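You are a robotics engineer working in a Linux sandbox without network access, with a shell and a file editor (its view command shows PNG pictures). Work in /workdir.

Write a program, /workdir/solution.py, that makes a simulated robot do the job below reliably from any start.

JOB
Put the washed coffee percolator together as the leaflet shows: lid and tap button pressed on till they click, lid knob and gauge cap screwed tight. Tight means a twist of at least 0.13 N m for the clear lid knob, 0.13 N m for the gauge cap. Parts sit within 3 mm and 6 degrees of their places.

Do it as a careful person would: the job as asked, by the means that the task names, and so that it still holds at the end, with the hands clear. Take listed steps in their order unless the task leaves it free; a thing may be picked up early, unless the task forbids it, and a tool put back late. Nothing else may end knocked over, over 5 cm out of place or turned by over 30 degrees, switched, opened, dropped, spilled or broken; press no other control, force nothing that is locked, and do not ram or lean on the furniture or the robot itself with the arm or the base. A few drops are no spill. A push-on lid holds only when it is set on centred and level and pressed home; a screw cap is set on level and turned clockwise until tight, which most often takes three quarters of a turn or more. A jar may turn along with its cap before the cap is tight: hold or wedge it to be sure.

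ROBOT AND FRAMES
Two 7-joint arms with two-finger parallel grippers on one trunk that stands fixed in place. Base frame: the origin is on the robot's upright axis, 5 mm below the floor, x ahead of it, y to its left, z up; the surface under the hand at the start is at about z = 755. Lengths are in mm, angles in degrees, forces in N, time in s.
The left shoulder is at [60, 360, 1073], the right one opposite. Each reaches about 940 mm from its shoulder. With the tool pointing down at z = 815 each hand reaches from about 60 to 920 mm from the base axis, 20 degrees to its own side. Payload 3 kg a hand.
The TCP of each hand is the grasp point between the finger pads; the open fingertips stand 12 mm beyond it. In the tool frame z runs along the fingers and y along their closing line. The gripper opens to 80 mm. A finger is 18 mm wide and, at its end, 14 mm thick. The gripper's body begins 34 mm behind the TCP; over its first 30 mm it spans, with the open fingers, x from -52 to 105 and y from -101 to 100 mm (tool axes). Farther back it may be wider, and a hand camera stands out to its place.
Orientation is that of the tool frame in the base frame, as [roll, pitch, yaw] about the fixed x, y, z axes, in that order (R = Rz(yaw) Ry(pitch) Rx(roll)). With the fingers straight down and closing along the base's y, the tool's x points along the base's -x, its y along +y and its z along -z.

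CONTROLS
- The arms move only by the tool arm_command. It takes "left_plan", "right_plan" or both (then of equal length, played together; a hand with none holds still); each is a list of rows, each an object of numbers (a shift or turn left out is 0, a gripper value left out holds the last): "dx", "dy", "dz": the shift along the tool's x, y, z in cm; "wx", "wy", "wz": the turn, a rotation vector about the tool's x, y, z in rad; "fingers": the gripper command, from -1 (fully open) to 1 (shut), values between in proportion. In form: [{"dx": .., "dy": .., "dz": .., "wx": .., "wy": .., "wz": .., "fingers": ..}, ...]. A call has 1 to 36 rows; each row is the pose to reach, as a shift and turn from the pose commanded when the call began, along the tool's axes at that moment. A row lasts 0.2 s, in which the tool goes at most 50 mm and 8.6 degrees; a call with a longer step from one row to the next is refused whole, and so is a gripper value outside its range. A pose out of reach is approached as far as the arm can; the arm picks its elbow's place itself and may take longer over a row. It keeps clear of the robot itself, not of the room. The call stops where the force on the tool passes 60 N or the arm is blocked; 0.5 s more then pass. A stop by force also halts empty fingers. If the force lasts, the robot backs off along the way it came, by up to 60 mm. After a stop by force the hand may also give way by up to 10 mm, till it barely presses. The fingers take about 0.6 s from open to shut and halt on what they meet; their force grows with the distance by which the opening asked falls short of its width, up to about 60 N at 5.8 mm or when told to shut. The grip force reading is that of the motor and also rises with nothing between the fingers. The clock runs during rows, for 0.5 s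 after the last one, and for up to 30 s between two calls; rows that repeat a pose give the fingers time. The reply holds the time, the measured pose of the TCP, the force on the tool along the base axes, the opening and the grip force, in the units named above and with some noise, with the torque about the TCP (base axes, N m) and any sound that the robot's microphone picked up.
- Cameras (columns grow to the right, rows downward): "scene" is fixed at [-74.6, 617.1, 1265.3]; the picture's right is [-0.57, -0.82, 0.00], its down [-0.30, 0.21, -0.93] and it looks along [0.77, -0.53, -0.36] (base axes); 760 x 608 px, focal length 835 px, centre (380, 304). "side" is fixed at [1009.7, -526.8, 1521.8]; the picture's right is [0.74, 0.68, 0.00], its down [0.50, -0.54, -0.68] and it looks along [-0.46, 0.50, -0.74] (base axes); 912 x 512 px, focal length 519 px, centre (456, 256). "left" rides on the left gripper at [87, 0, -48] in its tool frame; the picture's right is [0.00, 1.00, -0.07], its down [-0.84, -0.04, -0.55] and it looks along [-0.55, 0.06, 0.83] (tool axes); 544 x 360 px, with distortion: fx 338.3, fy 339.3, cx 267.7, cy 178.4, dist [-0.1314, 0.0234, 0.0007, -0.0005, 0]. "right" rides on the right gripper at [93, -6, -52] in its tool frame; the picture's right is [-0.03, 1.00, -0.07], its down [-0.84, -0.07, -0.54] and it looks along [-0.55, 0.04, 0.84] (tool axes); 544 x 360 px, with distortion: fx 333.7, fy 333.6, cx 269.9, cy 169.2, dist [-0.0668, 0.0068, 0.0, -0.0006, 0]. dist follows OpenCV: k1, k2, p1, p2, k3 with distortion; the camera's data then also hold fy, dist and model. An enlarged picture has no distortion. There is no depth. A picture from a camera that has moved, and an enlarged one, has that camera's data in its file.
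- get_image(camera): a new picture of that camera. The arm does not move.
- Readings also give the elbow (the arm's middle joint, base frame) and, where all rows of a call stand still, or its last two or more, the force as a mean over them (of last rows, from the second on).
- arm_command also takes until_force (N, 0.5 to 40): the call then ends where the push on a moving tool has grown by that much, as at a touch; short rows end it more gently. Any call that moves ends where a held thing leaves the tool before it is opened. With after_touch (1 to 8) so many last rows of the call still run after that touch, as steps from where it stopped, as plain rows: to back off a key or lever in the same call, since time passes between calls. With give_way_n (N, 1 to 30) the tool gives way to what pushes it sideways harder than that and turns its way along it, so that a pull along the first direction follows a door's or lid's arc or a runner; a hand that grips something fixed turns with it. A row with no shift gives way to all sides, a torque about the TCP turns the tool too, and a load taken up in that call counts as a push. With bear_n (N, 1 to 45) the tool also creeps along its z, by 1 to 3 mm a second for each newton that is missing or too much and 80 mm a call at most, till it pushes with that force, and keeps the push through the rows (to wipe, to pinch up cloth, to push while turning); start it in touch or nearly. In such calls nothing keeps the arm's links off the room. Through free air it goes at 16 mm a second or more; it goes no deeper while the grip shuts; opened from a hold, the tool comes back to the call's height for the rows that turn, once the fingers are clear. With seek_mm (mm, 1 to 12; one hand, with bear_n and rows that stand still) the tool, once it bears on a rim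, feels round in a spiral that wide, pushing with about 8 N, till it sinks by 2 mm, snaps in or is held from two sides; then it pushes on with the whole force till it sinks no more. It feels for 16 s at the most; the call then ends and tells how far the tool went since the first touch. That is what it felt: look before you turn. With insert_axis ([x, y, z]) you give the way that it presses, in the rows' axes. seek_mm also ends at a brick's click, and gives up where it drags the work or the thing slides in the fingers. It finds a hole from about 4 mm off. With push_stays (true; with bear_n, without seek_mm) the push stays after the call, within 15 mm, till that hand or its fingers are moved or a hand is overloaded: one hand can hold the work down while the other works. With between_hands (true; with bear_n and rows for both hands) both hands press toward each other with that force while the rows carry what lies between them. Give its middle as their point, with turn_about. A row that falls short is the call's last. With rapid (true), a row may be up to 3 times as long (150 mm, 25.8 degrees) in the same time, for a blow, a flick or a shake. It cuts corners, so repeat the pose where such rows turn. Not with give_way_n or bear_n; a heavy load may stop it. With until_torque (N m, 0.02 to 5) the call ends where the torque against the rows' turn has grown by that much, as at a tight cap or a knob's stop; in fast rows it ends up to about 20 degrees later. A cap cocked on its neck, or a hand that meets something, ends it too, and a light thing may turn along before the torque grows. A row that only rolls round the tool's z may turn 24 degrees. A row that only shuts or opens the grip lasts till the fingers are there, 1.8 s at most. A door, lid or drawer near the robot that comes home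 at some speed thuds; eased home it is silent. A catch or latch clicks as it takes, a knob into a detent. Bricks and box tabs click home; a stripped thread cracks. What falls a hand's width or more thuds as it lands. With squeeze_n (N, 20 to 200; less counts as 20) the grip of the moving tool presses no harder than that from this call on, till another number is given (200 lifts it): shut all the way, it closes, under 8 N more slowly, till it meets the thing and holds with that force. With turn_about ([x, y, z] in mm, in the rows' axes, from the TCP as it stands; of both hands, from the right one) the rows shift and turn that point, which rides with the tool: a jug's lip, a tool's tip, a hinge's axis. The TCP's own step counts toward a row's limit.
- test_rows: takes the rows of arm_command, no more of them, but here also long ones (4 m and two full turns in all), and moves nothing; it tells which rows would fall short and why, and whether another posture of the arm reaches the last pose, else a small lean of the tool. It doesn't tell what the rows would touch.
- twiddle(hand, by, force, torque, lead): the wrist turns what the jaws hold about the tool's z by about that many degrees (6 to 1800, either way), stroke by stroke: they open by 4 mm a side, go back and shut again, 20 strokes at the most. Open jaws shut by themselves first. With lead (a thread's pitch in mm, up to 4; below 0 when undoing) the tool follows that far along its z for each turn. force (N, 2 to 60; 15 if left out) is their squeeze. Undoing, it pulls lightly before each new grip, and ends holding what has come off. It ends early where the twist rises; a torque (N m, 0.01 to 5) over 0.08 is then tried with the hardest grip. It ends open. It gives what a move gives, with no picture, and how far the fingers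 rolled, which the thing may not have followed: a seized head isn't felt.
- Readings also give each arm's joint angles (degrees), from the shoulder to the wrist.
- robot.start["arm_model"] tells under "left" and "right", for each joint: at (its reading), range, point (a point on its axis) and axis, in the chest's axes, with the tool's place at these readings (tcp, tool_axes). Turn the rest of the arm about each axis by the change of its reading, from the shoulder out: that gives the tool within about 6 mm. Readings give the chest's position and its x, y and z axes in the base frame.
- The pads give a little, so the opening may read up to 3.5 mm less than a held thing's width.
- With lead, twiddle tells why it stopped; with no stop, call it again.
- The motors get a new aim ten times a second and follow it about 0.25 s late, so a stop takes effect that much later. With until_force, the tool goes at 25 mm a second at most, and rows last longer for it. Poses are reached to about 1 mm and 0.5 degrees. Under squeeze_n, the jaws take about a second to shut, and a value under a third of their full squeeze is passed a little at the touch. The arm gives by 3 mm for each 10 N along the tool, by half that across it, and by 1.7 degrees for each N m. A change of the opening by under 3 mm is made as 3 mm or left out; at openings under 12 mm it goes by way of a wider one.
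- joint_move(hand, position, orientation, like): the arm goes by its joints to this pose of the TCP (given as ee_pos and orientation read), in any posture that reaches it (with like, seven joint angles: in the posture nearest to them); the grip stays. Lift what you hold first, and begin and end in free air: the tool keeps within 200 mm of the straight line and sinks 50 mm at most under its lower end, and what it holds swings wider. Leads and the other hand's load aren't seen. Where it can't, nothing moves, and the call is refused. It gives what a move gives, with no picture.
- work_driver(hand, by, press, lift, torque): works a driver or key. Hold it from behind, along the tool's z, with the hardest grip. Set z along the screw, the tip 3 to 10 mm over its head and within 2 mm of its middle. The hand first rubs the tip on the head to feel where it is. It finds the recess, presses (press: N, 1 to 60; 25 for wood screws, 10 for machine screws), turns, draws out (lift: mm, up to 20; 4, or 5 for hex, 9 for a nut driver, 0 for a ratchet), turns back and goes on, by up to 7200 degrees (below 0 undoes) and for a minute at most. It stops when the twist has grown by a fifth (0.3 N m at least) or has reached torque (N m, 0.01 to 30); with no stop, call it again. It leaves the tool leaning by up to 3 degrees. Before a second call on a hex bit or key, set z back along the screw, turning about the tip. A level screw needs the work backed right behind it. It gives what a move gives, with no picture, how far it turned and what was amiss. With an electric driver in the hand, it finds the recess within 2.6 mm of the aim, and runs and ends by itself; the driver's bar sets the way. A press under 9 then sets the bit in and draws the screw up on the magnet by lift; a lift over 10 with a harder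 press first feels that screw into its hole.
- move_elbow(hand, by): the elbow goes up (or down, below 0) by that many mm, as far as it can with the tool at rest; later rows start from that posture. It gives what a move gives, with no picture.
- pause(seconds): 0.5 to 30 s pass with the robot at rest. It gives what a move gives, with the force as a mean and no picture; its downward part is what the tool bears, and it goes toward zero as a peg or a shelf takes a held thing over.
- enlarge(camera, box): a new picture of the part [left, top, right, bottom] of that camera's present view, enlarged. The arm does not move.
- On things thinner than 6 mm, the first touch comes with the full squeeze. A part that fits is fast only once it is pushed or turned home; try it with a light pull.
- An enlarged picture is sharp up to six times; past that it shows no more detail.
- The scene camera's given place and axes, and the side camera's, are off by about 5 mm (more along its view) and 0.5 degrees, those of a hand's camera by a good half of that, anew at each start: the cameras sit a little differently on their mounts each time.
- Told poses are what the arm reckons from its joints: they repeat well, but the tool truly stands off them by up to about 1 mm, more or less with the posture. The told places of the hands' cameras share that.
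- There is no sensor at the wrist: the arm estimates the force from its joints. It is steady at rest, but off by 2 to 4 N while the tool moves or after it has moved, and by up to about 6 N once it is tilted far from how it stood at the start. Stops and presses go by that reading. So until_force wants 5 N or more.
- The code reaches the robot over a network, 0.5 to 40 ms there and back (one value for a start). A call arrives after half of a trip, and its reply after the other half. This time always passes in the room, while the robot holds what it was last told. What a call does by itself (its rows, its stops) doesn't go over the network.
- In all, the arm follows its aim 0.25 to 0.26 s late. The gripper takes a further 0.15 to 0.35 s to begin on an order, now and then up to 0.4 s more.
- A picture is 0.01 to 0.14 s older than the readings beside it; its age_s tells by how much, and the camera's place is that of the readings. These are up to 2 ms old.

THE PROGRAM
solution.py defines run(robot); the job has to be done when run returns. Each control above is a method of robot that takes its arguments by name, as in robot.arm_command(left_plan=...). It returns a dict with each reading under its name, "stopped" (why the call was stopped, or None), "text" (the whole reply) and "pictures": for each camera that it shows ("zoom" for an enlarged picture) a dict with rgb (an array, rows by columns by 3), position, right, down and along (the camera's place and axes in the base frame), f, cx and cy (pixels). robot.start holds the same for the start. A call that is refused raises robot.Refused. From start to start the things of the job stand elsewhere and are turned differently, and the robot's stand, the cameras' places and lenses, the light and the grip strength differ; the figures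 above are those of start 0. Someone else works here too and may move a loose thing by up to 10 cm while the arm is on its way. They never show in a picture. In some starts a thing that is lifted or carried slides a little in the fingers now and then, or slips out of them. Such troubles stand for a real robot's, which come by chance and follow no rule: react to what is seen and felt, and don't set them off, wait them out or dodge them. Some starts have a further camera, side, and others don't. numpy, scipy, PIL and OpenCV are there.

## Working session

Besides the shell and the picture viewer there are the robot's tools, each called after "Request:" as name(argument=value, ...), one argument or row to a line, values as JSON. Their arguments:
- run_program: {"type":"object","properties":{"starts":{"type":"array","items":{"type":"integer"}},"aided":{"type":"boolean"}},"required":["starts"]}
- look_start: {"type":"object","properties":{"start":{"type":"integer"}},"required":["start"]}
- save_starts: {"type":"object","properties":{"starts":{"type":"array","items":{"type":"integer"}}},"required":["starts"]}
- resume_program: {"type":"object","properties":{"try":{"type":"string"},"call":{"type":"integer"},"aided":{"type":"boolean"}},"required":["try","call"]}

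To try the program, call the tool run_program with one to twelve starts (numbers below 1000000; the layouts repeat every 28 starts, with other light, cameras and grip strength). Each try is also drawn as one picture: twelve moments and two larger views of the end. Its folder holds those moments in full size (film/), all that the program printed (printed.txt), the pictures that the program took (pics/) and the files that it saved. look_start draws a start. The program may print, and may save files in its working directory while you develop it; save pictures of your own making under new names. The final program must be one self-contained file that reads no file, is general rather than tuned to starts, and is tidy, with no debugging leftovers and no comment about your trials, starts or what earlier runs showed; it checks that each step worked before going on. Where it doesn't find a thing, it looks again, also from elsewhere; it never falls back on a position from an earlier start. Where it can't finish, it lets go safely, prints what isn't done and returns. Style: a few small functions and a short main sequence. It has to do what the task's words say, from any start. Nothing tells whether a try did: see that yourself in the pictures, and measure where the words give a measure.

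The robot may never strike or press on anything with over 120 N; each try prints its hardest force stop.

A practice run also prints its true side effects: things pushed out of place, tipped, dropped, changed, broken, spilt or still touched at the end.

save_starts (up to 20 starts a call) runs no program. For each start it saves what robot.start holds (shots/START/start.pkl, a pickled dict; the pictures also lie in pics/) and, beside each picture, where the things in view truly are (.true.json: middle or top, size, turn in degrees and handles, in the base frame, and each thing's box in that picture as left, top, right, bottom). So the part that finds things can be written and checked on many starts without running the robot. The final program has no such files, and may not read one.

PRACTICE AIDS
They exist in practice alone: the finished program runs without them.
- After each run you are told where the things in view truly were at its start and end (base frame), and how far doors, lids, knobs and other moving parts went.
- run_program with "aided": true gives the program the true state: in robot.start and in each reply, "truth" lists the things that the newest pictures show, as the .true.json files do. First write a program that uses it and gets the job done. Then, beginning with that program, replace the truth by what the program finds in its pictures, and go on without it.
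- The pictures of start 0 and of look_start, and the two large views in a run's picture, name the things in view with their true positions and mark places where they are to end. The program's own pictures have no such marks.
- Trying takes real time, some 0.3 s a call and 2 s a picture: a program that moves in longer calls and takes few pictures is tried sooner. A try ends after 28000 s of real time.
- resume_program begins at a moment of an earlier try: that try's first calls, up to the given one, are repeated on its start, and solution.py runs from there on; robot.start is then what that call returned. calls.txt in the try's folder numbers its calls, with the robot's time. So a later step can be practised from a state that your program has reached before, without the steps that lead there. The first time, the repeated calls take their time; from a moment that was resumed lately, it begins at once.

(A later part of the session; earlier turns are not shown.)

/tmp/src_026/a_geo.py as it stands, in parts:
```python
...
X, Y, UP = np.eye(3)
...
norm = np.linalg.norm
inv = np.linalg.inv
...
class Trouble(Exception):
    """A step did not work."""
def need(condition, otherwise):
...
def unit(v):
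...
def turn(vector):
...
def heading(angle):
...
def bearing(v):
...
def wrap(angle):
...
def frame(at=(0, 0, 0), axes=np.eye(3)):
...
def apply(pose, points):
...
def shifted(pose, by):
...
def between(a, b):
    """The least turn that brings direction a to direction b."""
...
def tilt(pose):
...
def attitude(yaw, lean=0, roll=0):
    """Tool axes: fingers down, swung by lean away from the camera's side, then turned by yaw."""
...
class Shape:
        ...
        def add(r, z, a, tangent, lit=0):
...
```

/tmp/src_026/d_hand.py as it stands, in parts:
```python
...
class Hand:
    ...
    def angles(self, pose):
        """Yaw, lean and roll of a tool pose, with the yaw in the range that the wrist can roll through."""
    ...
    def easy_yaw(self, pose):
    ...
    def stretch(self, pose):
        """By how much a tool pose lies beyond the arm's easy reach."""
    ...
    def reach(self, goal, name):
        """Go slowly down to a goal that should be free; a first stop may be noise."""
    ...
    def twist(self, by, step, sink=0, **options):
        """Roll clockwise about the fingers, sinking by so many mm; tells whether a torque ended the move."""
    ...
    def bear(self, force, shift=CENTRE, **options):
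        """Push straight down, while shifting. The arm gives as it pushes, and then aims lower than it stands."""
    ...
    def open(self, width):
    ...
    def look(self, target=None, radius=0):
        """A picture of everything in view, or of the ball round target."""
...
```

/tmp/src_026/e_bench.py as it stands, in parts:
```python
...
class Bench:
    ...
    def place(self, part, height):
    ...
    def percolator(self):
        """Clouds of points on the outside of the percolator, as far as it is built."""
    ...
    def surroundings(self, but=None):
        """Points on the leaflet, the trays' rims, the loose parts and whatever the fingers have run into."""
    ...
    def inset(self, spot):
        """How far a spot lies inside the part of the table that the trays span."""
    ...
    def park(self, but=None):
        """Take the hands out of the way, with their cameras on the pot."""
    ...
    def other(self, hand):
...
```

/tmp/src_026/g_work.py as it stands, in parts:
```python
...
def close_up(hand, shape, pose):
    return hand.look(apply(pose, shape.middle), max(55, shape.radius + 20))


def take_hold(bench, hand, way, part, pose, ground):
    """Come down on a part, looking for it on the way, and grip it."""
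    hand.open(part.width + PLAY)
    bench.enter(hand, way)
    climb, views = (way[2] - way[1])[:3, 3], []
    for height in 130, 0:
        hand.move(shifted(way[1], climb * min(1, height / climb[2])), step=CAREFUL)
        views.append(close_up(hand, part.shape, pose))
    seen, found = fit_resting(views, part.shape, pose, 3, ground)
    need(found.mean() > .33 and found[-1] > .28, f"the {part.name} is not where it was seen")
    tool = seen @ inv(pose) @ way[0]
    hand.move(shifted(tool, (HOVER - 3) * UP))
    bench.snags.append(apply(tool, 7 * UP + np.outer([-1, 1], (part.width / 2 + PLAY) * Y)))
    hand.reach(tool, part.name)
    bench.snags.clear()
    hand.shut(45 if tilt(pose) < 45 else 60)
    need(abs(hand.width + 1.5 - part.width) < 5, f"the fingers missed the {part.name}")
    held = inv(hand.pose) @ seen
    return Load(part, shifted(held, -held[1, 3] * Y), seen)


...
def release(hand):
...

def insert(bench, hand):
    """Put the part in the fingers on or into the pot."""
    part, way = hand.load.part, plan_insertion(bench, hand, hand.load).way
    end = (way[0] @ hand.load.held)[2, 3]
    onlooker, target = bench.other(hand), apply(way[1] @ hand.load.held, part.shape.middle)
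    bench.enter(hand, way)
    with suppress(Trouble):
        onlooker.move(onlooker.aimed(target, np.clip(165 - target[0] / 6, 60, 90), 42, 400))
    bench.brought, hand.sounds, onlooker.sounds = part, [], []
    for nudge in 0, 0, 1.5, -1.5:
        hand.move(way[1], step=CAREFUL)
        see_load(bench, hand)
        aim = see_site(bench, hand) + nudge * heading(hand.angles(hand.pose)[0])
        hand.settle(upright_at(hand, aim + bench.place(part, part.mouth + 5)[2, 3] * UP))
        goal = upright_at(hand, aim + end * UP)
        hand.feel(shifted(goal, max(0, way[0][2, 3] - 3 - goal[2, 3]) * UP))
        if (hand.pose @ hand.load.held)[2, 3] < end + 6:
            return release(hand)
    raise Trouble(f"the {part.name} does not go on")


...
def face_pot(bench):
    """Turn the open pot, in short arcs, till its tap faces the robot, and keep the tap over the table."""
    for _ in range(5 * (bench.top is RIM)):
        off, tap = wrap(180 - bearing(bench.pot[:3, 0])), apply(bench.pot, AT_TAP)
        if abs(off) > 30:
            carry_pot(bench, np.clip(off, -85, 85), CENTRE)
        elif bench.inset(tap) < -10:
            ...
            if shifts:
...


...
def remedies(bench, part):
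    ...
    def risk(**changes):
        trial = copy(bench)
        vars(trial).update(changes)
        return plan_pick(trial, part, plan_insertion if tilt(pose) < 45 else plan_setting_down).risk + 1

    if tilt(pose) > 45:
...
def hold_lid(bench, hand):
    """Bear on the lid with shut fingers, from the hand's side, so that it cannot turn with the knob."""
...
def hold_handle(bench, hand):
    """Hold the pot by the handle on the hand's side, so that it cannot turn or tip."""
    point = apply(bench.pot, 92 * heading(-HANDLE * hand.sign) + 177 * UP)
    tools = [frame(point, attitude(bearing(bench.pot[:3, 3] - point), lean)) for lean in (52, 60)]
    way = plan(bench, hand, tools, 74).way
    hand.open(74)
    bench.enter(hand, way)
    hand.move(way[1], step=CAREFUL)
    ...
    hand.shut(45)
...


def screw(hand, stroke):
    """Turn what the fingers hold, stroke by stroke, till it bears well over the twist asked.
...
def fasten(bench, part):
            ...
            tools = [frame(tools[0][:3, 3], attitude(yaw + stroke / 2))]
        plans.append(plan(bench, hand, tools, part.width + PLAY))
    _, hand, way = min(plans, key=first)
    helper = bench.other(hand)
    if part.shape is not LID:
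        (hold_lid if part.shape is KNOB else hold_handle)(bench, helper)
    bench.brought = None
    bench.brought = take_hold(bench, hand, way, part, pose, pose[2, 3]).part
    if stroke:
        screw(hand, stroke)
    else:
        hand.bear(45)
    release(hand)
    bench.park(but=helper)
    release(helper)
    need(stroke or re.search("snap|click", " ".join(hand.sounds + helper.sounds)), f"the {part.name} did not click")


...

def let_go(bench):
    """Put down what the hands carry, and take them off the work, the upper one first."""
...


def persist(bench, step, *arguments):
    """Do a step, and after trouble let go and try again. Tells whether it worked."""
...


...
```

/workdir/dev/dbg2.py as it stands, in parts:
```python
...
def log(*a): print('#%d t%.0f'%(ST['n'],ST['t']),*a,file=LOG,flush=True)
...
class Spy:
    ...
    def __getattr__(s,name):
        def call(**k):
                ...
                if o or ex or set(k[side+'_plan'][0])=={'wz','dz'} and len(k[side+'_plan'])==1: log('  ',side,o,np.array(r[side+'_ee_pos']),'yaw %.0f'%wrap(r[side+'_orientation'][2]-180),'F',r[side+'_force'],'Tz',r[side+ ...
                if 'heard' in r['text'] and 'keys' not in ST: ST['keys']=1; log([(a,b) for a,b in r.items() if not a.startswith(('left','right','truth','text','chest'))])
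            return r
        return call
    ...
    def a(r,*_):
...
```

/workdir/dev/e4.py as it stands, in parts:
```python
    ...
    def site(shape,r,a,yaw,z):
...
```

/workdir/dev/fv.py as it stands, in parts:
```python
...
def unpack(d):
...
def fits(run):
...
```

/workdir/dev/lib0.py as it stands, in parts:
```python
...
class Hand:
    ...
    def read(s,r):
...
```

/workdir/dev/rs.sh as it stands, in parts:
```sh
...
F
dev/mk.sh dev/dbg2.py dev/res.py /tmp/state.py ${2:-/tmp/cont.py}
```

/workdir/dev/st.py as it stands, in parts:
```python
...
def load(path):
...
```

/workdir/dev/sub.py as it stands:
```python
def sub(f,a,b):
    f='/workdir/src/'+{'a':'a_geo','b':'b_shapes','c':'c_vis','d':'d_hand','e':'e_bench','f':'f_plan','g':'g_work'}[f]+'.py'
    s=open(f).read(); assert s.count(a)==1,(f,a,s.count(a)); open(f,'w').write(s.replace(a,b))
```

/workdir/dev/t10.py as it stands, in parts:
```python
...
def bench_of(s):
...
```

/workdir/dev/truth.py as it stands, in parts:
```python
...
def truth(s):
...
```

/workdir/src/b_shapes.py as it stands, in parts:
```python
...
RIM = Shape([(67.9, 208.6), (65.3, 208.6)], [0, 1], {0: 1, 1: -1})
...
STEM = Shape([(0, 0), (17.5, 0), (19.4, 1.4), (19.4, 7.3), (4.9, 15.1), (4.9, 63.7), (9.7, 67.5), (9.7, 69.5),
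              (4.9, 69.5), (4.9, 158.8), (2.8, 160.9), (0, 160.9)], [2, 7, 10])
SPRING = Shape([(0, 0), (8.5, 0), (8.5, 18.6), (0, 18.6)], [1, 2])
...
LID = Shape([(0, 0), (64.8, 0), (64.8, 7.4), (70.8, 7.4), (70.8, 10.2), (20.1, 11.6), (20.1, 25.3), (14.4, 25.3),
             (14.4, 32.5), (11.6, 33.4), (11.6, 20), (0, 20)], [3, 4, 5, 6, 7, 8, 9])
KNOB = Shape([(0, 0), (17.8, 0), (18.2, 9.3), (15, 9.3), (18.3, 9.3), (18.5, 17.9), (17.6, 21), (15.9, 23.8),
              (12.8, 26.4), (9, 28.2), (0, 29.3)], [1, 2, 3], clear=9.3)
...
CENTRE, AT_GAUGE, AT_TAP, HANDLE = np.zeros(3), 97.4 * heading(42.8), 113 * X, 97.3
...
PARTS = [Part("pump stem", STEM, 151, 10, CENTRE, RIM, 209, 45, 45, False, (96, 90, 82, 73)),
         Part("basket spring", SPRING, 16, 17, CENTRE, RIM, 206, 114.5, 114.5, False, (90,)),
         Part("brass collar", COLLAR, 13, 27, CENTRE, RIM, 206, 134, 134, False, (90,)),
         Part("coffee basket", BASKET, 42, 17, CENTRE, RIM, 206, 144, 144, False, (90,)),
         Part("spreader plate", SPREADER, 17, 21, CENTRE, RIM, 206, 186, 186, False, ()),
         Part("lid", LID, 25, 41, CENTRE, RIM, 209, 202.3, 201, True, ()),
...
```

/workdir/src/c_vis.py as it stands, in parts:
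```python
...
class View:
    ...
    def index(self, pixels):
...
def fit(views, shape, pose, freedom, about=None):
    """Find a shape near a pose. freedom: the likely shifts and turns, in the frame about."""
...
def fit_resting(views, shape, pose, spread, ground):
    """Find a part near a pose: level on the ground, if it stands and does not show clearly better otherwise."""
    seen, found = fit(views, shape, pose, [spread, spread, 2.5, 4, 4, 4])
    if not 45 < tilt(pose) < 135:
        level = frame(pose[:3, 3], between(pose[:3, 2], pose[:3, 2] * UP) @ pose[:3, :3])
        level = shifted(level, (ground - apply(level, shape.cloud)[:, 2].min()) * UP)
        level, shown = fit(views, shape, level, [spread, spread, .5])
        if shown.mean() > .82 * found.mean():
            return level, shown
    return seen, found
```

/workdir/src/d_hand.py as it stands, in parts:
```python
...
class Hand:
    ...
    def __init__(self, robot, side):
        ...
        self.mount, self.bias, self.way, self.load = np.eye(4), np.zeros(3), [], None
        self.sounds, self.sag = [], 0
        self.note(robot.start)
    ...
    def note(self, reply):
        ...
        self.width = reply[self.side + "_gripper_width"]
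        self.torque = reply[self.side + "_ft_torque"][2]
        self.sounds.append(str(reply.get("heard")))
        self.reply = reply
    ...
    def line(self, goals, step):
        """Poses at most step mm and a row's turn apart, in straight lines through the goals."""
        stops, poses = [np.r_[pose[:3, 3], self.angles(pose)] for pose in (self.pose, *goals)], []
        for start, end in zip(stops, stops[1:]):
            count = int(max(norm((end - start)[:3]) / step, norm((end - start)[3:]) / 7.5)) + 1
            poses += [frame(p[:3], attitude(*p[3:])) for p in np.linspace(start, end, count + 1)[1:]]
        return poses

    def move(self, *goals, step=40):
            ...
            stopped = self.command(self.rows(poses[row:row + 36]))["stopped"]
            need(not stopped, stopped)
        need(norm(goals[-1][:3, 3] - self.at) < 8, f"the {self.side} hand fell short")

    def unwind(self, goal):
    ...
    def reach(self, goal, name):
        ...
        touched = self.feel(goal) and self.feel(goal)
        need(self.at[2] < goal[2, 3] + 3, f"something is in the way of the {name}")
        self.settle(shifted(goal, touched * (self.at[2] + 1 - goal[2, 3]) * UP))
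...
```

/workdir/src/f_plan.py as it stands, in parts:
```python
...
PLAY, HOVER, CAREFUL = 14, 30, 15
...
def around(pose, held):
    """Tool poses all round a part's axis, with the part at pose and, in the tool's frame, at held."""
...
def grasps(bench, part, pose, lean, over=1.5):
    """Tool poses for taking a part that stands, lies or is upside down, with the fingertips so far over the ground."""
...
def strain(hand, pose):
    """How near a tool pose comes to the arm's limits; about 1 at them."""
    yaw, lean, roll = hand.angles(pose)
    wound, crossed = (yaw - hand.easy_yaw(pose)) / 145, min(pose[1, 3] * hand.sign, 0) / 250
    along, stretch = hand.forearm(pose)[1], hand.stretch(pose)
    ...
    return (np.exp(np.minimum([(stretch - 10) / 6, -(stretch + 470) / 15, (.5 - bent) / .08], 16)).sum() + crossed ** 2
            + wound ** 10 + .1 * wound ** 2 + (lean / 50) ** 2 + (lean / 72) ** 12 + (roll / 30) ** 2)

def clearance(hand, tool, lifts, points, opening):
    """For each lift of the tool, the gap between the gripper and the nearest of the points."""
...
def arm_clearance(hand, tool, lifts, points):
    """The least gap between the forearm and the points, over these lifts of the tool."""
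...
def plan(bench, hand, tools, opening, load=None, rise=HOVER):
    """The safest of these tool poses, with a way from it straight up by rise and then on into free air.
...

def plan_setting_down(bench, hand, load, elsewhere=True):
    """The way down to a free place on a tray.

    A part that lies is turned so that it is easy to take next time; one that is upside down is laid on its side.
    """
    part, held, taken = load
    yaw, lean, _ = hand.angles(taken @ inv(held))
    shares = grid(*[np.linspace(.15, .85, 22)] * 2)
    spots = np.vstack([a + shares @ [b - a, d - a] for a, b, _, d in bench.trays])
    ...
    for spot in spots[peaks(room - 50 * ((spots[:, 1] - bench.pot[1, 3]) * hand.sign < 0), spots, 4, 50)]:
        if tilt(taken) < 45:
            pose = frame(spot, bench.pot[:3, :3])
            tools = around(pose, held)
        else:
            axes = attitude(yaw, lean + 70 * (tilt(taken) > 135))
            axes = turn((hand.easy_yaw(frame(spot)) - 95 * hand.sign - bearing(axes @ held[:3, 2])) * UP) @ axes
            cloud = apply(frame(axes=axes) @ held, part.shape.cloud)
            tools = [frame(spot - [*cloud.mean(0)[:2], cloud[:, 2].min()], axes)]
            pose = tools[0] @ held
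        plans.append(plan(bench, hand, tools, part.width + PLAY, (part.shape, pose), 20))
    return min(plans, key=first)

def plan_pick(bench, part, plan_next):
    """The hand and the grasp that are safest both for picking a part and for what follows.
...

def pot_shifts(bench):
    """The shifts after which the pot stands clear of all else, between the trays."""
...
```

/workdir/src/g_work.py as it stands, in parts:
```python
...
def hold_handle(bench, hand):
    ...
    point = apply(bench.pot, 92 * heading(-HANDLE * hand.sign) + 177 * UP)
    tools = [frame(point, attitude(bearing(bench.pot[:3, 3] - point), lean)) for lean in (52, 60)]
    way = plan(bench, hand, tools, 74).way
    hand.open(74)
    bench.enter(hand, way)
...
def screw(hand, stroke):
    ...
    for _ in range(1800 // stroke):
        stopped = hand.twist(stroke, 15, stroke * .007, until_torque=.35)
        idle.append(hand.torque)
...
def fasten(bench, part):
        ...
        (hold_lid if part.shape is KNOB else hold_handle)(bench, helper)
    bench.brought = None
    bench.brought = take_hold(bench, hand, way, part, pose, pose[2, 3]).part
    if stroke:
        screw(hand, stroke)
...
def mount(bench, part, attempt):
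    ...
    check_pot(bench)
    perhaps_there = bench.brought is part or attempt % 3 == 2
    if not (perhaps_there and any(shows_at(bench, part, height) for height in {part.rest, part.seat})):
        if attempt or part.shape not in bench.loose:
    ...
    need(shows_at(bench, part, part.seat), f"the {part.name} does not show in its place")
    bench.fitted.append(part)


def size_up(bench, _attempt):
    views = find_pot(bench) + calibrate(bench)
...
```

Request:
resume_program(
  try="026_start12",
  call=140,
  aided=true,
)

```text
start 12: the program ran to its end; ended at 264 s after 22 calls; force stops 0; side effects: perk left tray is still touched; perk spring is still touched; picture: runs/032_start12/film.png
truly, at the start (base frame, mm): coffee percolator middle [696.0, 83.0, 854.0], turned 87.0 degrees; pump stem middle [875.0, 366.0, 835.0], turned -71.0 degrees; basket spring middle [745.0, 214.0, 763.0], turned -56.0 degrees; brass collar middle [826.0, 441.0, 757.0], turned 102.0 degrees; coffee basket middle [695.0, 338.0, 774.0], turned -136.0 degrees; spreader plate middle [858.0, 278.0, 761.0], turned -103.0 degrees; gauge tube middle [744.0, -208.0, 820.0], turned 177.0 degrees; percolator lid middle [866.0, -94.0, 769.0], turned 172.0 degrees; clear lid knob middle [720.0, -109.0, 767.0], turned -72.0 degrees; gauge cap middle [697.0, -196.0, 766.0], turned -132.0 degrees; tap button middle [650.0, -115.0, 764.0], turned -35.0 degrees; green parts tray middle [799.0, -148.0, 760.0], turned -78.0 degrees; green parts tray middle [748.0, 334.0, 754.0], turned -86.0 degrees; coffee percolator leaflet middle [1004.0, 131.0, 1034.0], turned -83.0 degrees
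truly, at the end (base frame, mm): coffee percolator middle [718.0, 84.0, 854.0], turned -79.0 degrees; pump stem middle [742.0, 89.0, 875.0], turned -136.0 degrees; basket spring middle [750.0, 225.0, 763.0], turned -54.0 degrees; brass collar middle [827.0, 450.0, 757.0], turned 103.0 degrees; coffee basket middle [697.0, 346.0, 774.0], turned -135.0 degrees; spreader plate middle [855.0, 368.0, 761.0], turned -85.0 degrees; gauge tube middle [744.0, -208.0, 820.0], turned 177.0 degrees; percolator lid middle [866.0, -94.0, 769.0], turned 172.0 degrees; clear lid knob middle [720.0, -109.0, 767.0], turned -72.0 degrees; gauge cap middle [697.0, -196.0, 766.0], turned -132.0 degrees; tap button middle [650.0, -115.0, 764.0], turned -35.0 degrees; green parts tray middle [750.0, 345.0, 754.0], turned -84.0 degrees; coffee percolator leaflet middle [1004.0, 131.0, 1034.0], turned -83.0 degrees; green parts tray middle [799.0, -148.0, 760.0], turned -78.0 degrees
held [743.2  212.83 777.56] [1.3, 2.9, 1.6] 0.2 [1.7, -0.4, 0.1] 16.1 [([745.0, 215.0, 763.0], -56.0), ([749.0, 335.0, 754.0], -86.0)]
-20 [742.4  212.63 777.46] [0.2, 4.2, 0.2] 0.16 [-8.8, -8.4, 43.9] 16.1 [([745.0, 216.0, 763.0], -56.0), ([749.0, 335.0, 754.0], -86.0)]
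-40 [740.9  213.03 777.56] [-7.9, 4.5, 0.2] 0.67 [-2.9, -5.0, 43.0] 15.7 [([747.0, 216.0, 763.0], -57.0), ([752.0, 336.0, 754.0], -87.0)]
0 [744.9  210.03 779.16] [1.0, -1.2, 0.6] -0.01 [-0.2, -0.1, 43.0] 0.0 [([749.0, 224.0, 763.0], -54.0), ([749.0, 344.0, 754.0], -84.0)]
4 [746.5  209.93 778.56] [-1.2, -3.3, 3.4] 0.05 [0.3, 0.0, 42.7] 0.0 [([749.0, 224.0, 763.0], -54.0), ([749.0, 344.0, 754.0], -84.0)]
8 [750.4  208.93 777.66] [-5.9, -7.3, 4.9] 0.38 [0.9, 0.2, 42.5] 0.0 [([749.0, 224.0, 763.0], -54.0), ([749.0, 344.0, 754.0], -84.0)]
14 [754.4  208.73 777.16] [-11.3, -4.9, 4.5] 0.46 [1.2, 0.3, 44.4] 0.0 [([750.0, 225.0, 763.0], -54.0), ([750.0, 345.0, 754.0], -84.0)]
```

```bash
cd /workdir && OMP_NUM_THREADS=1 python3 - <<'E'
import sys; sys.path.insert(0,'dev')
from st import *
b=load('026_start20/state88.pkl'); part=PARTS[1]; pose=b.loose[SPRING]; p0=b.pot.copy()
print(p0[:3,3],[t[:,:2].round().tolist() for t in b.trays])
others, skin = KDTree(b.surroundings()), np.vstack(b.percolator())[::3]
for x,y in ((530,-60),(510,-70),(500,-130),(520,-190),(490,-190),(480,-170)):
    sh=np.array([x,y,p0[2,3]])-p0[:3,3]; b.pot=shifted(p0,sh)
    print((x,y),'inset %.0f free %.0f'%(b.inset(b.pot[:3,3]),others.query(skin+sh)[0].min()))
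    R=sorted([(plan(b,h,grasps(b,part,pose,lean,over),31,(SPRING,pose)),lean,over) for h in b.hands for lean in (-30,-20,-10,0,8,16,23,29,35) for over in (1.5,10.5)],key=lambda r:r[0].risk)
    for (k,h,w),lean,over in R[:2]:
        t=w[0]; P=np.vstack(b.percolator()); L=np.linspace(w[1]-t,w[2]-t,7)[:,:3,3]
        print('  ',h.side[0],lean,over,'%.1f'%k,h.angles(t)[0].round(),L[-1],'strain %.1f'%strain(h,t),'pot %.0f leaf %.0f'%tuple(clearance(h,t,L,p,31).min() for p in (P,b.leaflet)),'arm %.0f %.0f'%tuple(arm_clearance(h,t,l,P) for l in (CENTRE[None],L[:3])))
E
```

```text
[ 603.6 -139.7  757.7] [[[836.0, 18.0], [502.0, 34.0], [514.0, 298.0], [849.0, 282.0]], [[726.0, -579.0], [393.0, -471.0], [472.0, -230.0], [805.0, -339.0]]]
(530, -60) inset 71 free 15
   r 29 10.5 52.0 -0.0 [  0.    0.  250.8] strain 15.9 pot -3 leaf 17 arm -1 -0
   r -30 10.5 65.0 240.0 [-132.4    0.   250.7] strain 7.9 pot -15 leaf -13 arm 9 15
(510, -70) inset 53 free 26
   r 29 10.5 28.8 -0.0 [  0.    0.  250.8] strain 15.9 pot 5 leaf 17 arm -2 -2
   r 29 1.5 35.6 -0.0 [  0.    0.  259.8] strain 19.3 pot 3 leaf 17 arm 5 3
(500, -130) inset 52 free 27
   r 0 10.5 42.7 -30.0 [  0.    0.  253.9] strain 0.1 pot 34 leaf -8 arm -8 8
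   r 0 1.5 47.9 -30.0 [  0.    0.  259.9] strain 0.1 pot 34 leaf -8 arm -10 4
(520, -190) inset 81 free 2
   r 0 10.5 45.0 -30.0 [  0.    0.  253.9] strain 0.1 pot 19 leaf -8 arm -9 8
   r 0 1.5 76.1 -30.0 [  0.    0.  259.9] strain 0.1 pot 19 leaf -8 arm -14 4
(490, -190) inset 52 free 2
   r 0 10.5 26.7 -30.0 [  0.    0.  253.9] strain 0.1 pot 45 leaf -8 arm 10 32
   r 0 1.5 26.9 -30.0 [  0.    0.  259.9] strain 0.1 pot 45 leaf -8 arm 6 27
(480, -170) inset 39 free 2
   r 0 10.5 26.7 -30.0 [  0.    0.  253.9] strain 0.1 pot 53 leaf -8 arm 18 34
   r 0 1.5 26.7 -30.0 [  0.    0.  259.9] strain 0.1 pot 53 leaf -8 arm 15 31
```

```bash
cd /workdir && OMP_NUM_THREADS=1 python3 - <<'E'
import sys; sys.path.insert(0,'dev')
from st import *
b=load('026_start20/state88.pkl'); part=PARTS[1]; pose=b.loose[SPRING]; p0=b.pot.copy()
others, skin = KDTree(b.surroundings()), np.vstack(b.percolator())[::3]
for x,y in ((480,-160),(485,-130),(490,-100),(495,-70),(500,-55)):
    sh=np.array([x,y,p0[2,3]])-p0[:3,3]; b.pot=shifted(p0,sh)
    print((x,y),'inset %.0f free %.0f'%(b.inset(b.pot[:3,3]),others.query(skin+sh)[0].min()))
    R=sorted([(plan(b,h,grasps(b,part,pose,lean,over),31,(SPRING,pose)),lean,over) for h in b.hands for lean in (0,4,8,12,16,23,29,35) for over in (1.5,10.5)],key=lambda r:r[0].risk)
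    for (k,h,w),lean,over in R[:2]:
        t=w[0]; P=np.vstack(b.percolator()); L=np.linspace(w[1]-t,w[2]-t,7)[:,:3,3]
        print('  ',h.side[0],lean,over,'%.1f'%k,h.angles(t)[0].round(),L[-1],'strain %.1f'%strain(h,t),'pot %.0f leaf %.0f'%tuple(clearance(h,t,L,p,31).min() for p in (P,b.leaflet)),'arm %.0f %.0f'%tuple(arm_clearance(h,t,l,P) for l in (CENTRE[None],L[:3])))
E
```

```text
(480, -160) inset 37 free 2
   r 4 1.5 5.3 -30.0 [-57.5   0.  259.9] strain 0.1 pot 30 leaf -2 arm 2 11
   r 4 10.5 5.7 -30.0 [-55.8   0.  253.2] strain 0.1 pot 30 leaf -2 arm 4 15
(485, -130) inset 38 free 24
   r 0 10.5 26.9 -30.0 [  0.    0.  253.9] strain 0.1 pot 47 leaf -8 arm 6 19
   r 0 1.5 27.0 -30.0 [  0.    0.  259.9] strain 0.1 pot 43 leaf -8 arm 5 15
(490, -100) inset 38 free 54
   r 29 10.5 21.8 -0.0 [  0.    0.  250.8] strain 15.9 pot 14 leaf 17 arm -3 -3
   r 29 1.5 22.6 -0.0 [  0.    0.  259.8] strain 19.3 pot 14 leaf 17 arm 3 1
(495, -70) inset 38 free 26
   r 29 10.5 16.6 -0.0 [  0.    0.  250.8] strain 15.9 pot 15 leaf 17 arm 8 8
   r 29 1.5 20.5 -0.0 [  0.    0.  259.8] strain 19.3 pot 12 leaf 17 arm 14 13
(500, -55) inset 41 free 11
   r 29 1.5 13.9 -15.0 [  0.    0.  259.8] strain 1.3 pot 17 leaf 16 arm -7 -6
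   r 29 10.5 16.2 -0.0 [  0.    0.  250.8] strain 15.9 pot 16 leaf 17 arm 16 16
```

```bash
cd /workdir && python3 - <<'E'
import sys; sys.path.insert(0,'dev')
from sub import sub
# paths stay within reach
sub('d','''        """Poses at most step mm and a row's turn apart, in straight lines through the goals."""
        stops, poses = [np.r_[pose[:3, 3], self.angles(pose)] for pose in (self.pose, *goals)], []
        for start, end in zip(stops, stops[1:]):
            count = int(max(norm((end - start)[:3]) / step, norm((end - start)[3:]) / 7.5)) + 1
            poses += [frame(p[:3], attitude(*p[3:])) for p in np.linspace(start, end, count + 1)[1:]]
        return poses
''','''        """Poses about step mm and a row's turn apart, in lines through the goals that bend to stay within reach."""
        stops, poses = [np.r_[pose[:3, 3], self.angles(pose)] for pose in (self.pose, *goals)], []
        for start, end in zip(stops, stops[1:]):
            length, swing = norm((end - start).reshape(2, 3), axis=1)
            count = int(max(length / step, swing / 7.5, (length + 3 * swing) / 48)) + 1
            poses += [frame(p[:3], attitude(*p[3:])) for p in np.linspace(start, end, count + 1)[1:]]
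        limit = max(-10, *map(self.stretch, (self.pose, *goals)))
        return [shifted(pose, max(0, self.stretch(pose) - limit) * unit(self.shoulder - pose[:3, 3])) for pose in poses]
''')
sub('d','''            need(not stopped, stopped)
        need(norm(goals[-1][:3, 3] - self.at) < 8, f"the {self.side} hand fell short")
''','''            if stopped or norm(poses[:row + 36][-1][:3, 3] - self.at) > 8:
                self.failures += 1
                raise Trouble(stopped or f"the {self.side} hand fell short")
''')
sub('d',"self.sounds, self.sag = [], 0","self.sounds, self.sag, self.failures = [], 0, 0")
sub('d','''        self.torque = reply[self.side + "_ft_torque"][2]
''','''        self.force, self.torque = reply[self.side + "_force"][2], reply[self.side + "_ft_torque"][2]
''')
sub('f',"min(pose[1, 3] * hand.sign, 0) / 250","min(pose[1, 3] * hand.sign, 0) / 170")
sub('f',"+ (lean / 72) ** 12 + (roll / 30) ** 2)","+ (lean / 72) ** 12 + (roll / 30) ** 2 + hand.failures / 2)")
sub('g','''    bench.fitted.append(part)
''','''    bench.fitted.append(part)
    for hand in bench.hands:
        hand.failures = 0
''')
sub('g','''    perhaps_there = bench.brought is part or attempt % 3 == 2
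''','''    perhaps_there = bench.brought is part and attempt % 4 < 3
''')
sub('g','''    bench.brought = None
    bench.brought = take_hold(bench, hand, way, part, pose, pose[2, 3]).part
''','''    take_hold(bench, hand, way, part, pose, pose[2, 3])
''')
sub('g','''    tools = [frame(point, attitude(bearing(bench.pot[:3, 3] - point), lean)) for lean in (52, 60)]
    way = plan(bench, hand, tools, 74).way
''','''    plans = [plan(bench, hand, [frame(point, attitude(bearing(bench.pot[:3, 3] - point), lean))], 74)
             for lean in (52, 42, 32)]
    way = min(plans, key=lambda planned: max(planned.risk, 3)).way
''')
sub('g',"hand.twist(stroke, 15, stroke * .007","hand.twist(stroke, 8, stroke * .007")
sub('d',"need(self.at[2] < goal[2, 3] + 3,","need(self.at[2] < goal[2, 3] + 4,")
sub('c','''    """Find a part near a pose: level on the ground, if it stands and does not show clearly better otherwise."""
    seen, found = fit(views, shape, pose, [spread, spread, 2.5, 4, 4, 4])
    if not 45 < tilt(pose) < 135:
        level = frame(pose[:3, 3], between(pose[:3, 2], pose[:3, 2] * UP) @ pose[:3, :3])
        level = shifted(level, (ground - apply(level, shape.cloud)[:, 2].min()) * UP)
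        level, shown = fit(views, shape, level, [spread, spread, .5])
        if shown.mean() > .82 * found.mean():
            return level, shown
    return seen, found
''','''    """Find a part near a pose: resting on the ground, unless it shows clearly better otherwise."""
    seen, found = fit(views, shape, pose, [spread, spread, 2.5, 4, 4, 4])
    lying = 45 < tilt(pose) < 135
    if not lying:
        pose = frame(pose[:3, 3], between(pose[:3, 2], pose[:3, 2] * UP) @ pose[:3, :3])
    pose = shifted(pose, (ground - apply(pose, shape.cloud)[:, 2].min()) * UP)
    resting, shown = fit(views, shape, pose, [spread, spread, .2 if lying else .5, lying, lying, 4 * lying])
    return (resting, shown) if shown.mean() > .82 * found.mean() else (seen, found)
''')
E
cat > /tmp/t.py <<'E'
import sys; sys.path.insert(0,'dev')
from fv import *
seen=set()
for run in ('026_start6','024_start6'):
  for n,who,sn,vs,pose,fr,ab,p,f in fits(run):
    if who=='take_hold' and sn=='STEM':
        V=[unpack(d) for d in vs]; q,g=fit_resting(V,STEM,pose,3,758.5); print(n,apply(p,STEM.middle).round(1),f,'->',apply(q,STEM.middle).round(1),g,round(tilt(q)))
from st import load
b=load('026_start0/state487.pkl')
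import st
hand=b.hands[0]; point = apply(b.pot, 92 * heading(-HANDLE * hand.sign) + 177 * UP)
for lean in (52,42,32):
    r=st.plan(b, hand, [frame(point, attitude(bearing(b.pot[:3, 3] - point), lean))], 74); print(lean,r.risk,clearance(hand,r.way[0],CENTRE[None],b.leaflet,74),arm_clearance(hand,r.way[0],CENTRE[None],b.leaflet))
b=load('026_start1/state648.pkl'); part=st.PARTS[-1]; pose=b.place(part,part.rest)
for hand in b.hands:
    r=st.plan(b,hand,[t for lean in (0,23,34) for t in grasps(b,part,pose,lean)],39); print(r.risk,hand.angles(r.way[0]))
E
OMP_NUM_THREADS=1 python3 /tmp/t.py; grep "take_hold STEM" runs/026_start6/log.txt runs/024_start6/log.txt | sed 's/.*true//' | cut -c1-32 | tr '\n' ' '
```

```text
64 [710.7 402.6 776.1] [0.62 0.36] -> [710.1 402.3 776.4] [0.62 0.5 ] 92
80 [595.4 354.4 778.2] [0.23 0.2 ] -> [595.4 354.5 779.3] [0.23 0.19] 88
119 [602.4 345.8 771.1] [0.51 0.62] -> [602.1 345.6 771.3] [0.5  0.61] 97
178 [ 645.5 -111.4  772.3] [0.45 0.44] -> [ 645.  -110.8  777.6] [0.42 0.43] 90
220 [ 642.3 -111.8  775.3] [0.69 0.57] -> [ 642.9 -112.2  774.2] [0.69 0.51] 93
240 [570.2 236.2 766.7] [0.53 0.63] -> [570.8 237.  772.9] [0.48 0.53] 94
259 [568.7 235.6 766. ] [0.47 0.63] -> [568.7 235.6 766. ] [0.47 0.63] 93
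279 [566.4 231.7 768.9] [0.5  0.62] -> [568.7 233.3 773.5] [0.45 0.54] 94
299 [568.6 231.5 773.1] [0.74 0.67] -> [568.5 231.5 773.1] [0.74 0.66] 93
64 [712.8 402.9 773. ] [0.68 0.75] -> [711.9 402.6 773.8] [0.68 0.75] 92
84 [558.8 322.  774.9] [0.38 0.4 ] -> [557.9 321.6 774.6] [0.38 0.39] 92
52 82.26191075125567 [-15.9] 75.00505671066605
42 22.820019779245097 [-9.7] 101.98708688768434
32 6.1084039416174365 [-3.2] 127.49738119497061
12.829577702681627 [20. 34.  0.]
1.5174434960303012 [-10.  23.   0.]
 [712.0, 403.0, 776.0] tilt 92 z  [603.0, 344.0, 771.0] tilt 95 z  [603.0, 344.0, 771.0] tilt 95 z  [644.0, -112.0, 774.0] tilt 93   [643.0, -112.0, 774.0] tilt 93   [572.0, 236.0, 774.0] tilt 93 z  [569.0, 234.0, 774.0] tilt 93 z  [568.0, 231.0, 774.0] tilt 93 z  [569.0, 232.0, 774.0] tilt 93 z  [712.0, 403.0, 776.0] tilt 92 z  [558.0, 318.0, 774.0] tilt 93 z 
```

```bash
cd /workdir && cat > /tmp/t.py <<'E'
import sys,os; sys.path.insert(0,'dev')
from t10 import *
done=set()
for s in sorted(map(int,os.listdir('shots')),key=lambda s:(s%28,s)):
    try: T=truth(s)
    except Exception: continue
    if s%28 in done or 'leaflet' not in T or len(T['trays'])<2: continue
    done.add(s%28); b=bench_of(s); b.loose={}; b.fitted=PARTS[:8]; p0=b.pot; o=[]
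    for face in (bearing(p0[:3,0])-8,192):
        b.pot=frame(p0[:3,3],norm(p0[:3,0])*turn(face*UP))
        for hand in b.hands:
            point = apply(b.pot, 92 * heading(-HANDLE * hand.sign) + 177 * UP)
            o.append('/'.join('%.0f'%min(99,plan(b, hand, [frame(point, attitude(bearing(b.pot[:3, 3] - point), lean))], 74).risk) for lean in (52,42,32)))
    print(s%28,p0[:2,3].round(),'face %.0f room %.0f tap %.0f'%(T['face']%360,norm((b.leaflet-p0[:3,3])[:,:2],axis=1).min(),b.inset(apply(p0,AT_TAP))),*o)
E
OMP_NUM_THREADS=1 python3 /tmp/t.py
```

```text
0 [667.  13.] face 167 room 140 tap 70 10/2/1 2/1/1 2/1/1 2/1/1
1 [657. 152.] face 193 room 103 tap 121 3/1/1 2/1/1 2/1/1 9/5/1
2 [756. 105.] face 190 room 170 tap 64 2/1/1 2/1/1 2/1/1 25/21/22
4 [497. -65.] face 180 room 185 tap 30 2/1/1 2/1/1 2/1/1 2/1/1
5 [608.   7.] face 171 room 161 tap 68 2/1/1 2/1/1 2/1/1 2/1/1
7 [616. -12.] face 168 room 148 tap 67 2/1/1 2/1/1 2/1/1 2/1/1
8 [454. -84.] face 188 room 146 tap 86 2/1/1 2/1/1 2/2/1 2/1/1
10 [710.  61.] face 181 room 97 tap 135 7/5/4 2/1/1 2/1/1 99/99/42
11 [577. 116.] face 181 room 196 tap 30 2/1/1 2/1/1 2/1/1 2/1/1
12 [670.  84.] face 357 room 260 tap -39 2/1/1 2/1/1 2/1/1 2/1/1
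14 [670.  50.] face 190 room 146 tap 96 2/1/1 2/1/1 2/1/1 2/1/1
15 [572. 137.] face 174 room 173 tap 62 2/1/1 2/1/1 2/1/1 2/1/1
16 [638. 101.] face 189 room 159 tap 49 2/1/1 2/1/1 2/1/1 2/1/1
17 [492.  -6.] face 193 room 160 tap 48 2/1/1 2/1/1 2/1/1 2/1/1
18 [ 713. -101.] face 159 room 200 tap 30 99/99/99 2/1/1 2/1/1 2/1/1
20 [ 604. -140.] face 161 room 165 tap 40 2/2/1 2/1/1 2/1/1 2/1/1
21 [654.  83.] face 194 room 180 tap 55 2/1/1 2/1/1 2/1/1 2/1/1
23 [614. 155.] face 182 room 170 tap 62 2/1/1 2/1/1 2/1/1 2/1/1
24 [660. -52.] face 88 room 253 tap -27 2/1/1 2/1/1 2/1/1 2/1/1
25 [686.   2.] face 171 room 149 tap 81 2/1/1 2/1/1 2/1/1 2/1/1
26 [681.  12.] face 166 room 174 tap 54 2/1/1 2/1/1 2/1/1 2/1/1
```

```bash
cd /workdir && python3 - <<'E'
import sys; sys.path.insert(0,'dev')
from sub import sub
sub('f','''def plan_setting_down(bench, hand, load, elsewhere=True):
    """The way down to a free place on a tray.

    A part that lies is turned so that it is easy to take next time; one that is upside down is laid on its side.
    """
    part, held, taken = load
    yaw, lean, _ = hand.angles(taken @ inv(held))
''','''def plan_laying(bench, hand, load, spot):
    """The way to lay a part on its side at a spot, turned so that it can be taken from there to be stood up."""
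    part, held, taken = load
    lean, options = hand.angles(taken @ inv(held))[1] + 70 * (tilt(taken) > 135), []
    for yaw, taker in product(range(0, 360, 30), bench.hands):
        cloud = apply(frame(axes=attitude(yaw, lean)) @ held, part.shape.cloud)
        tool = frame(spot - [*cloud.mean(0)[:2], cloud[:, 2].min()], attitude(yaw, lean))
        retake = grasps(bench, part, tool @ held, -41)[0]
        options.append((strain(hand, tool) + strain(taker, retake), tool, taker, retake))
    plans = []
    for _, tool, taker, retake in sorted(options, key=first)[:5]:
        down, up = (plan(bench, either, [pose], part.width + PLAY, (part.shape, tool @ held), 20)
                    for either, pose in ((hand, tool), (taker, retake)))
        plans.append(down._replace(risk=down.risk + up.risk))
    return min(plans, key=first)


def plan_setting_down(bench, hand, load, elsewhere=True):
    """The way down to a free place on a tray."""
    part, held, taken = load
''')
sub('f','''        if tilt(taken) < 45:
            pose = frame(spot, bench.pot[:3, :3])
            tools = around(pose, held)
        else:
            axes = attitude(yaw, lean + 70 * (tilt(taken) > 135))
            axes = turn((hand.easy_yaw(frame(spot)) - 95 * hand.sign - bearing(axes @ held[:3, 2])) * UP) @ axes
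            cloud = apply(frame(axes=axes) @ held, part.shape.cloud)
            tools = [frame(spot - [*cloud.mean(0)[:2], cloud[:, 2].min()], axes)]
            pose = tools[0] @ held
        plans.append(plan(bench, hand, tools, part.width + PLAY, (part.shape, pose), 20))
''','''        pose = frame(spot, bench.pot[:3, :3])
        plans.append(plan_laying(bench, hand, load, spot) if tilt(taken) > 45 else
                     plan(bench, hand, around(pose, held), part.width + PLAY, (part.shape, pose), 20))
''')
sub('f','''def pot_shifts(bench):''','''def plan_handle(bench, hand, turned=0):
    """The way to the pot's handle on the hand's side, leaning as far from the pot as there is room."""
    point = apply(bench.pot, 92 * heading(turned - HANDLE * hand.sign) + 177 * UP)
    tools = [frame(point, attitude(bearing(bench.pot[:3, 3] - point), lean)) for lean in (52, 42, 32)]
    return min((plan(bench, hand, [tool], 74) for tool in tools), key=lambda planned: max(planned.risk, 3))


def pot_shifts(bench):''')
sub('g','''    point = apply(bench.pot, 92 * heading(-HANDLE * hand.sign) + 177 * UP)
    plans = [plan(bench, hand, [frame(point, attitude(bearing(bench.pot[:3, 3] - point), lean))], 74)
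             for lean in (52, 42, 32)]
    way = min(plans, key=lambda planned: max(planned.risk, 3)).way
''','''    way = plan_handle(bench, hand).way
''')
sub('g','''    """Turn the open pot, in short arcs, till its tap faces the robot, and keep the tap over the table."""
    for _ in range(5 * (bench.top is RIM)):
        off, tap = wrap(180 - bearing(bench.pot[:3, 0])), apply(bench.pot, AT_TAP)
        if abs(off) > 30:
''','''    """Turn the open pot till its tap faces the robot and its handle can be held; keep the tap over the table."""
    for _ in range(5 * (bench.top is RIM)):
        off, tap = wrap(188 - bearing(bench.pot[:3, 0])), apply(bench.pot, AT_TAP)
        if abs(off) > 32 or off > 6 and plan_handle(bench, bench.hands[0], turned=-8).risk > 4:
''')
sub('g','''        plans.append(plan(bench, hand, tools, part.width + PLAY))
    _, hand, way = min(plans, key=first)
    helper = bench.other(hand)
    if part.shape is not LID:
        (hold_lid if part.shape is KNOB else hold_handle)(bench, helper)
    take_hold(bench, hand, way, part, pose, pose[2, 3])
    if stroke:
        screw(hand, stroke)
    else:
        hand.bear(45)
    release(hand)
    bench.park(but=helper)
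    release(helper)
''','''        risk, _, way = plan(bench, hand, tools, part.width + PLAY)
        plans.append((risk + part.site.any() * plan_handle(bench, bench.other(hand)).risk, hand, way))
    _, hand, way = min(plans, key=first)
    helper = bench.other(hand)
    if part.shape is KNOB:
        hold_lid(bench, helper)
    take_hold(bench, hand, way, part, pose, pose[2, 3])
    if part.site.any():
        hold_handle(bench, helper)
    if stroke:
        screw(hand, stroke)
    else:
        hand.bear(45)
    let_go(bench)
''')
sub('g','''    return hand.look(apply(pose, shape.middle), max(55, shape.radius + 20))''','''    return hand.look(apply(pose, shape.middle), 20 + max(35, shape.radius, norm(pose[:2, 2]) * shape.height / 2))''')
sub('g','''    seen, found = fit_resting(views, part.shape, pose, 3, ground)''','''    seen, found = fit_resting(views, part.shape, pose, 3 if tilt(pose) < 45 else 5, ground)''')
sub('g','''        return plan_pick(trial, part, plan_insertion if tilt(pose) < 45 else plan_setting_down).risk + 1
''','''        return plan_pick(trial, part, plan_insertion if tilt(pose) < 45 else plan_setting_down).risk + 1.5
''')
s=open('src/g_work.py').read()
i,j=s.index('def let_go'),s.index('def persist'); f=s[i:j]; s=s[:i]+s[j:]; s=s.replace('def insert(',f+'def insert('); open('src/g_work.py','w').write(s)
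s=open('dev/dbg2.py').read()
s=s.replace("                if 'heard' in r['text'] and 'keys' not in ST: ST['keys']=1; log([(a,b) for a,b in r.items() if not a.startswith(('left','right','truth','text','chest'))])\n","""                if sys._getframe(3).f_code.co_name=='pick': log('  lifted F',r[side+'_force'],r[side+'_ft_torque'])
""").replace("MAXA=4","MAXA=5")
open('dev/dbg2.py','w').write(s)
E
OMP_NUM_THREADS=1 timeout 500 python3 dev/t10.py 0 90 0 | cut -c1-400; dev/mk.sh dev/dbg2.py
```

```text
 0 tap 70|stem:l24 4.6/3.3 +64 ->3.5 move_ basket|spri:l-45 3.5/1.1 +86 ->3.3 move_ spring|coll:l0 0.6/99.0 +69 ->3.0 move_ collar|bask:l-37 1.6/1.5 +48|knob:r-25 99.0/2.3 +0 ->5.3 move_ ge cap|tube:r-37 1.1/1.9 +10|cap:l24 22.1/2.5 +0 ->2.8 move_ ge cap|butt:r24 0.3/2.8 +0 77s
1400 solution.py
```

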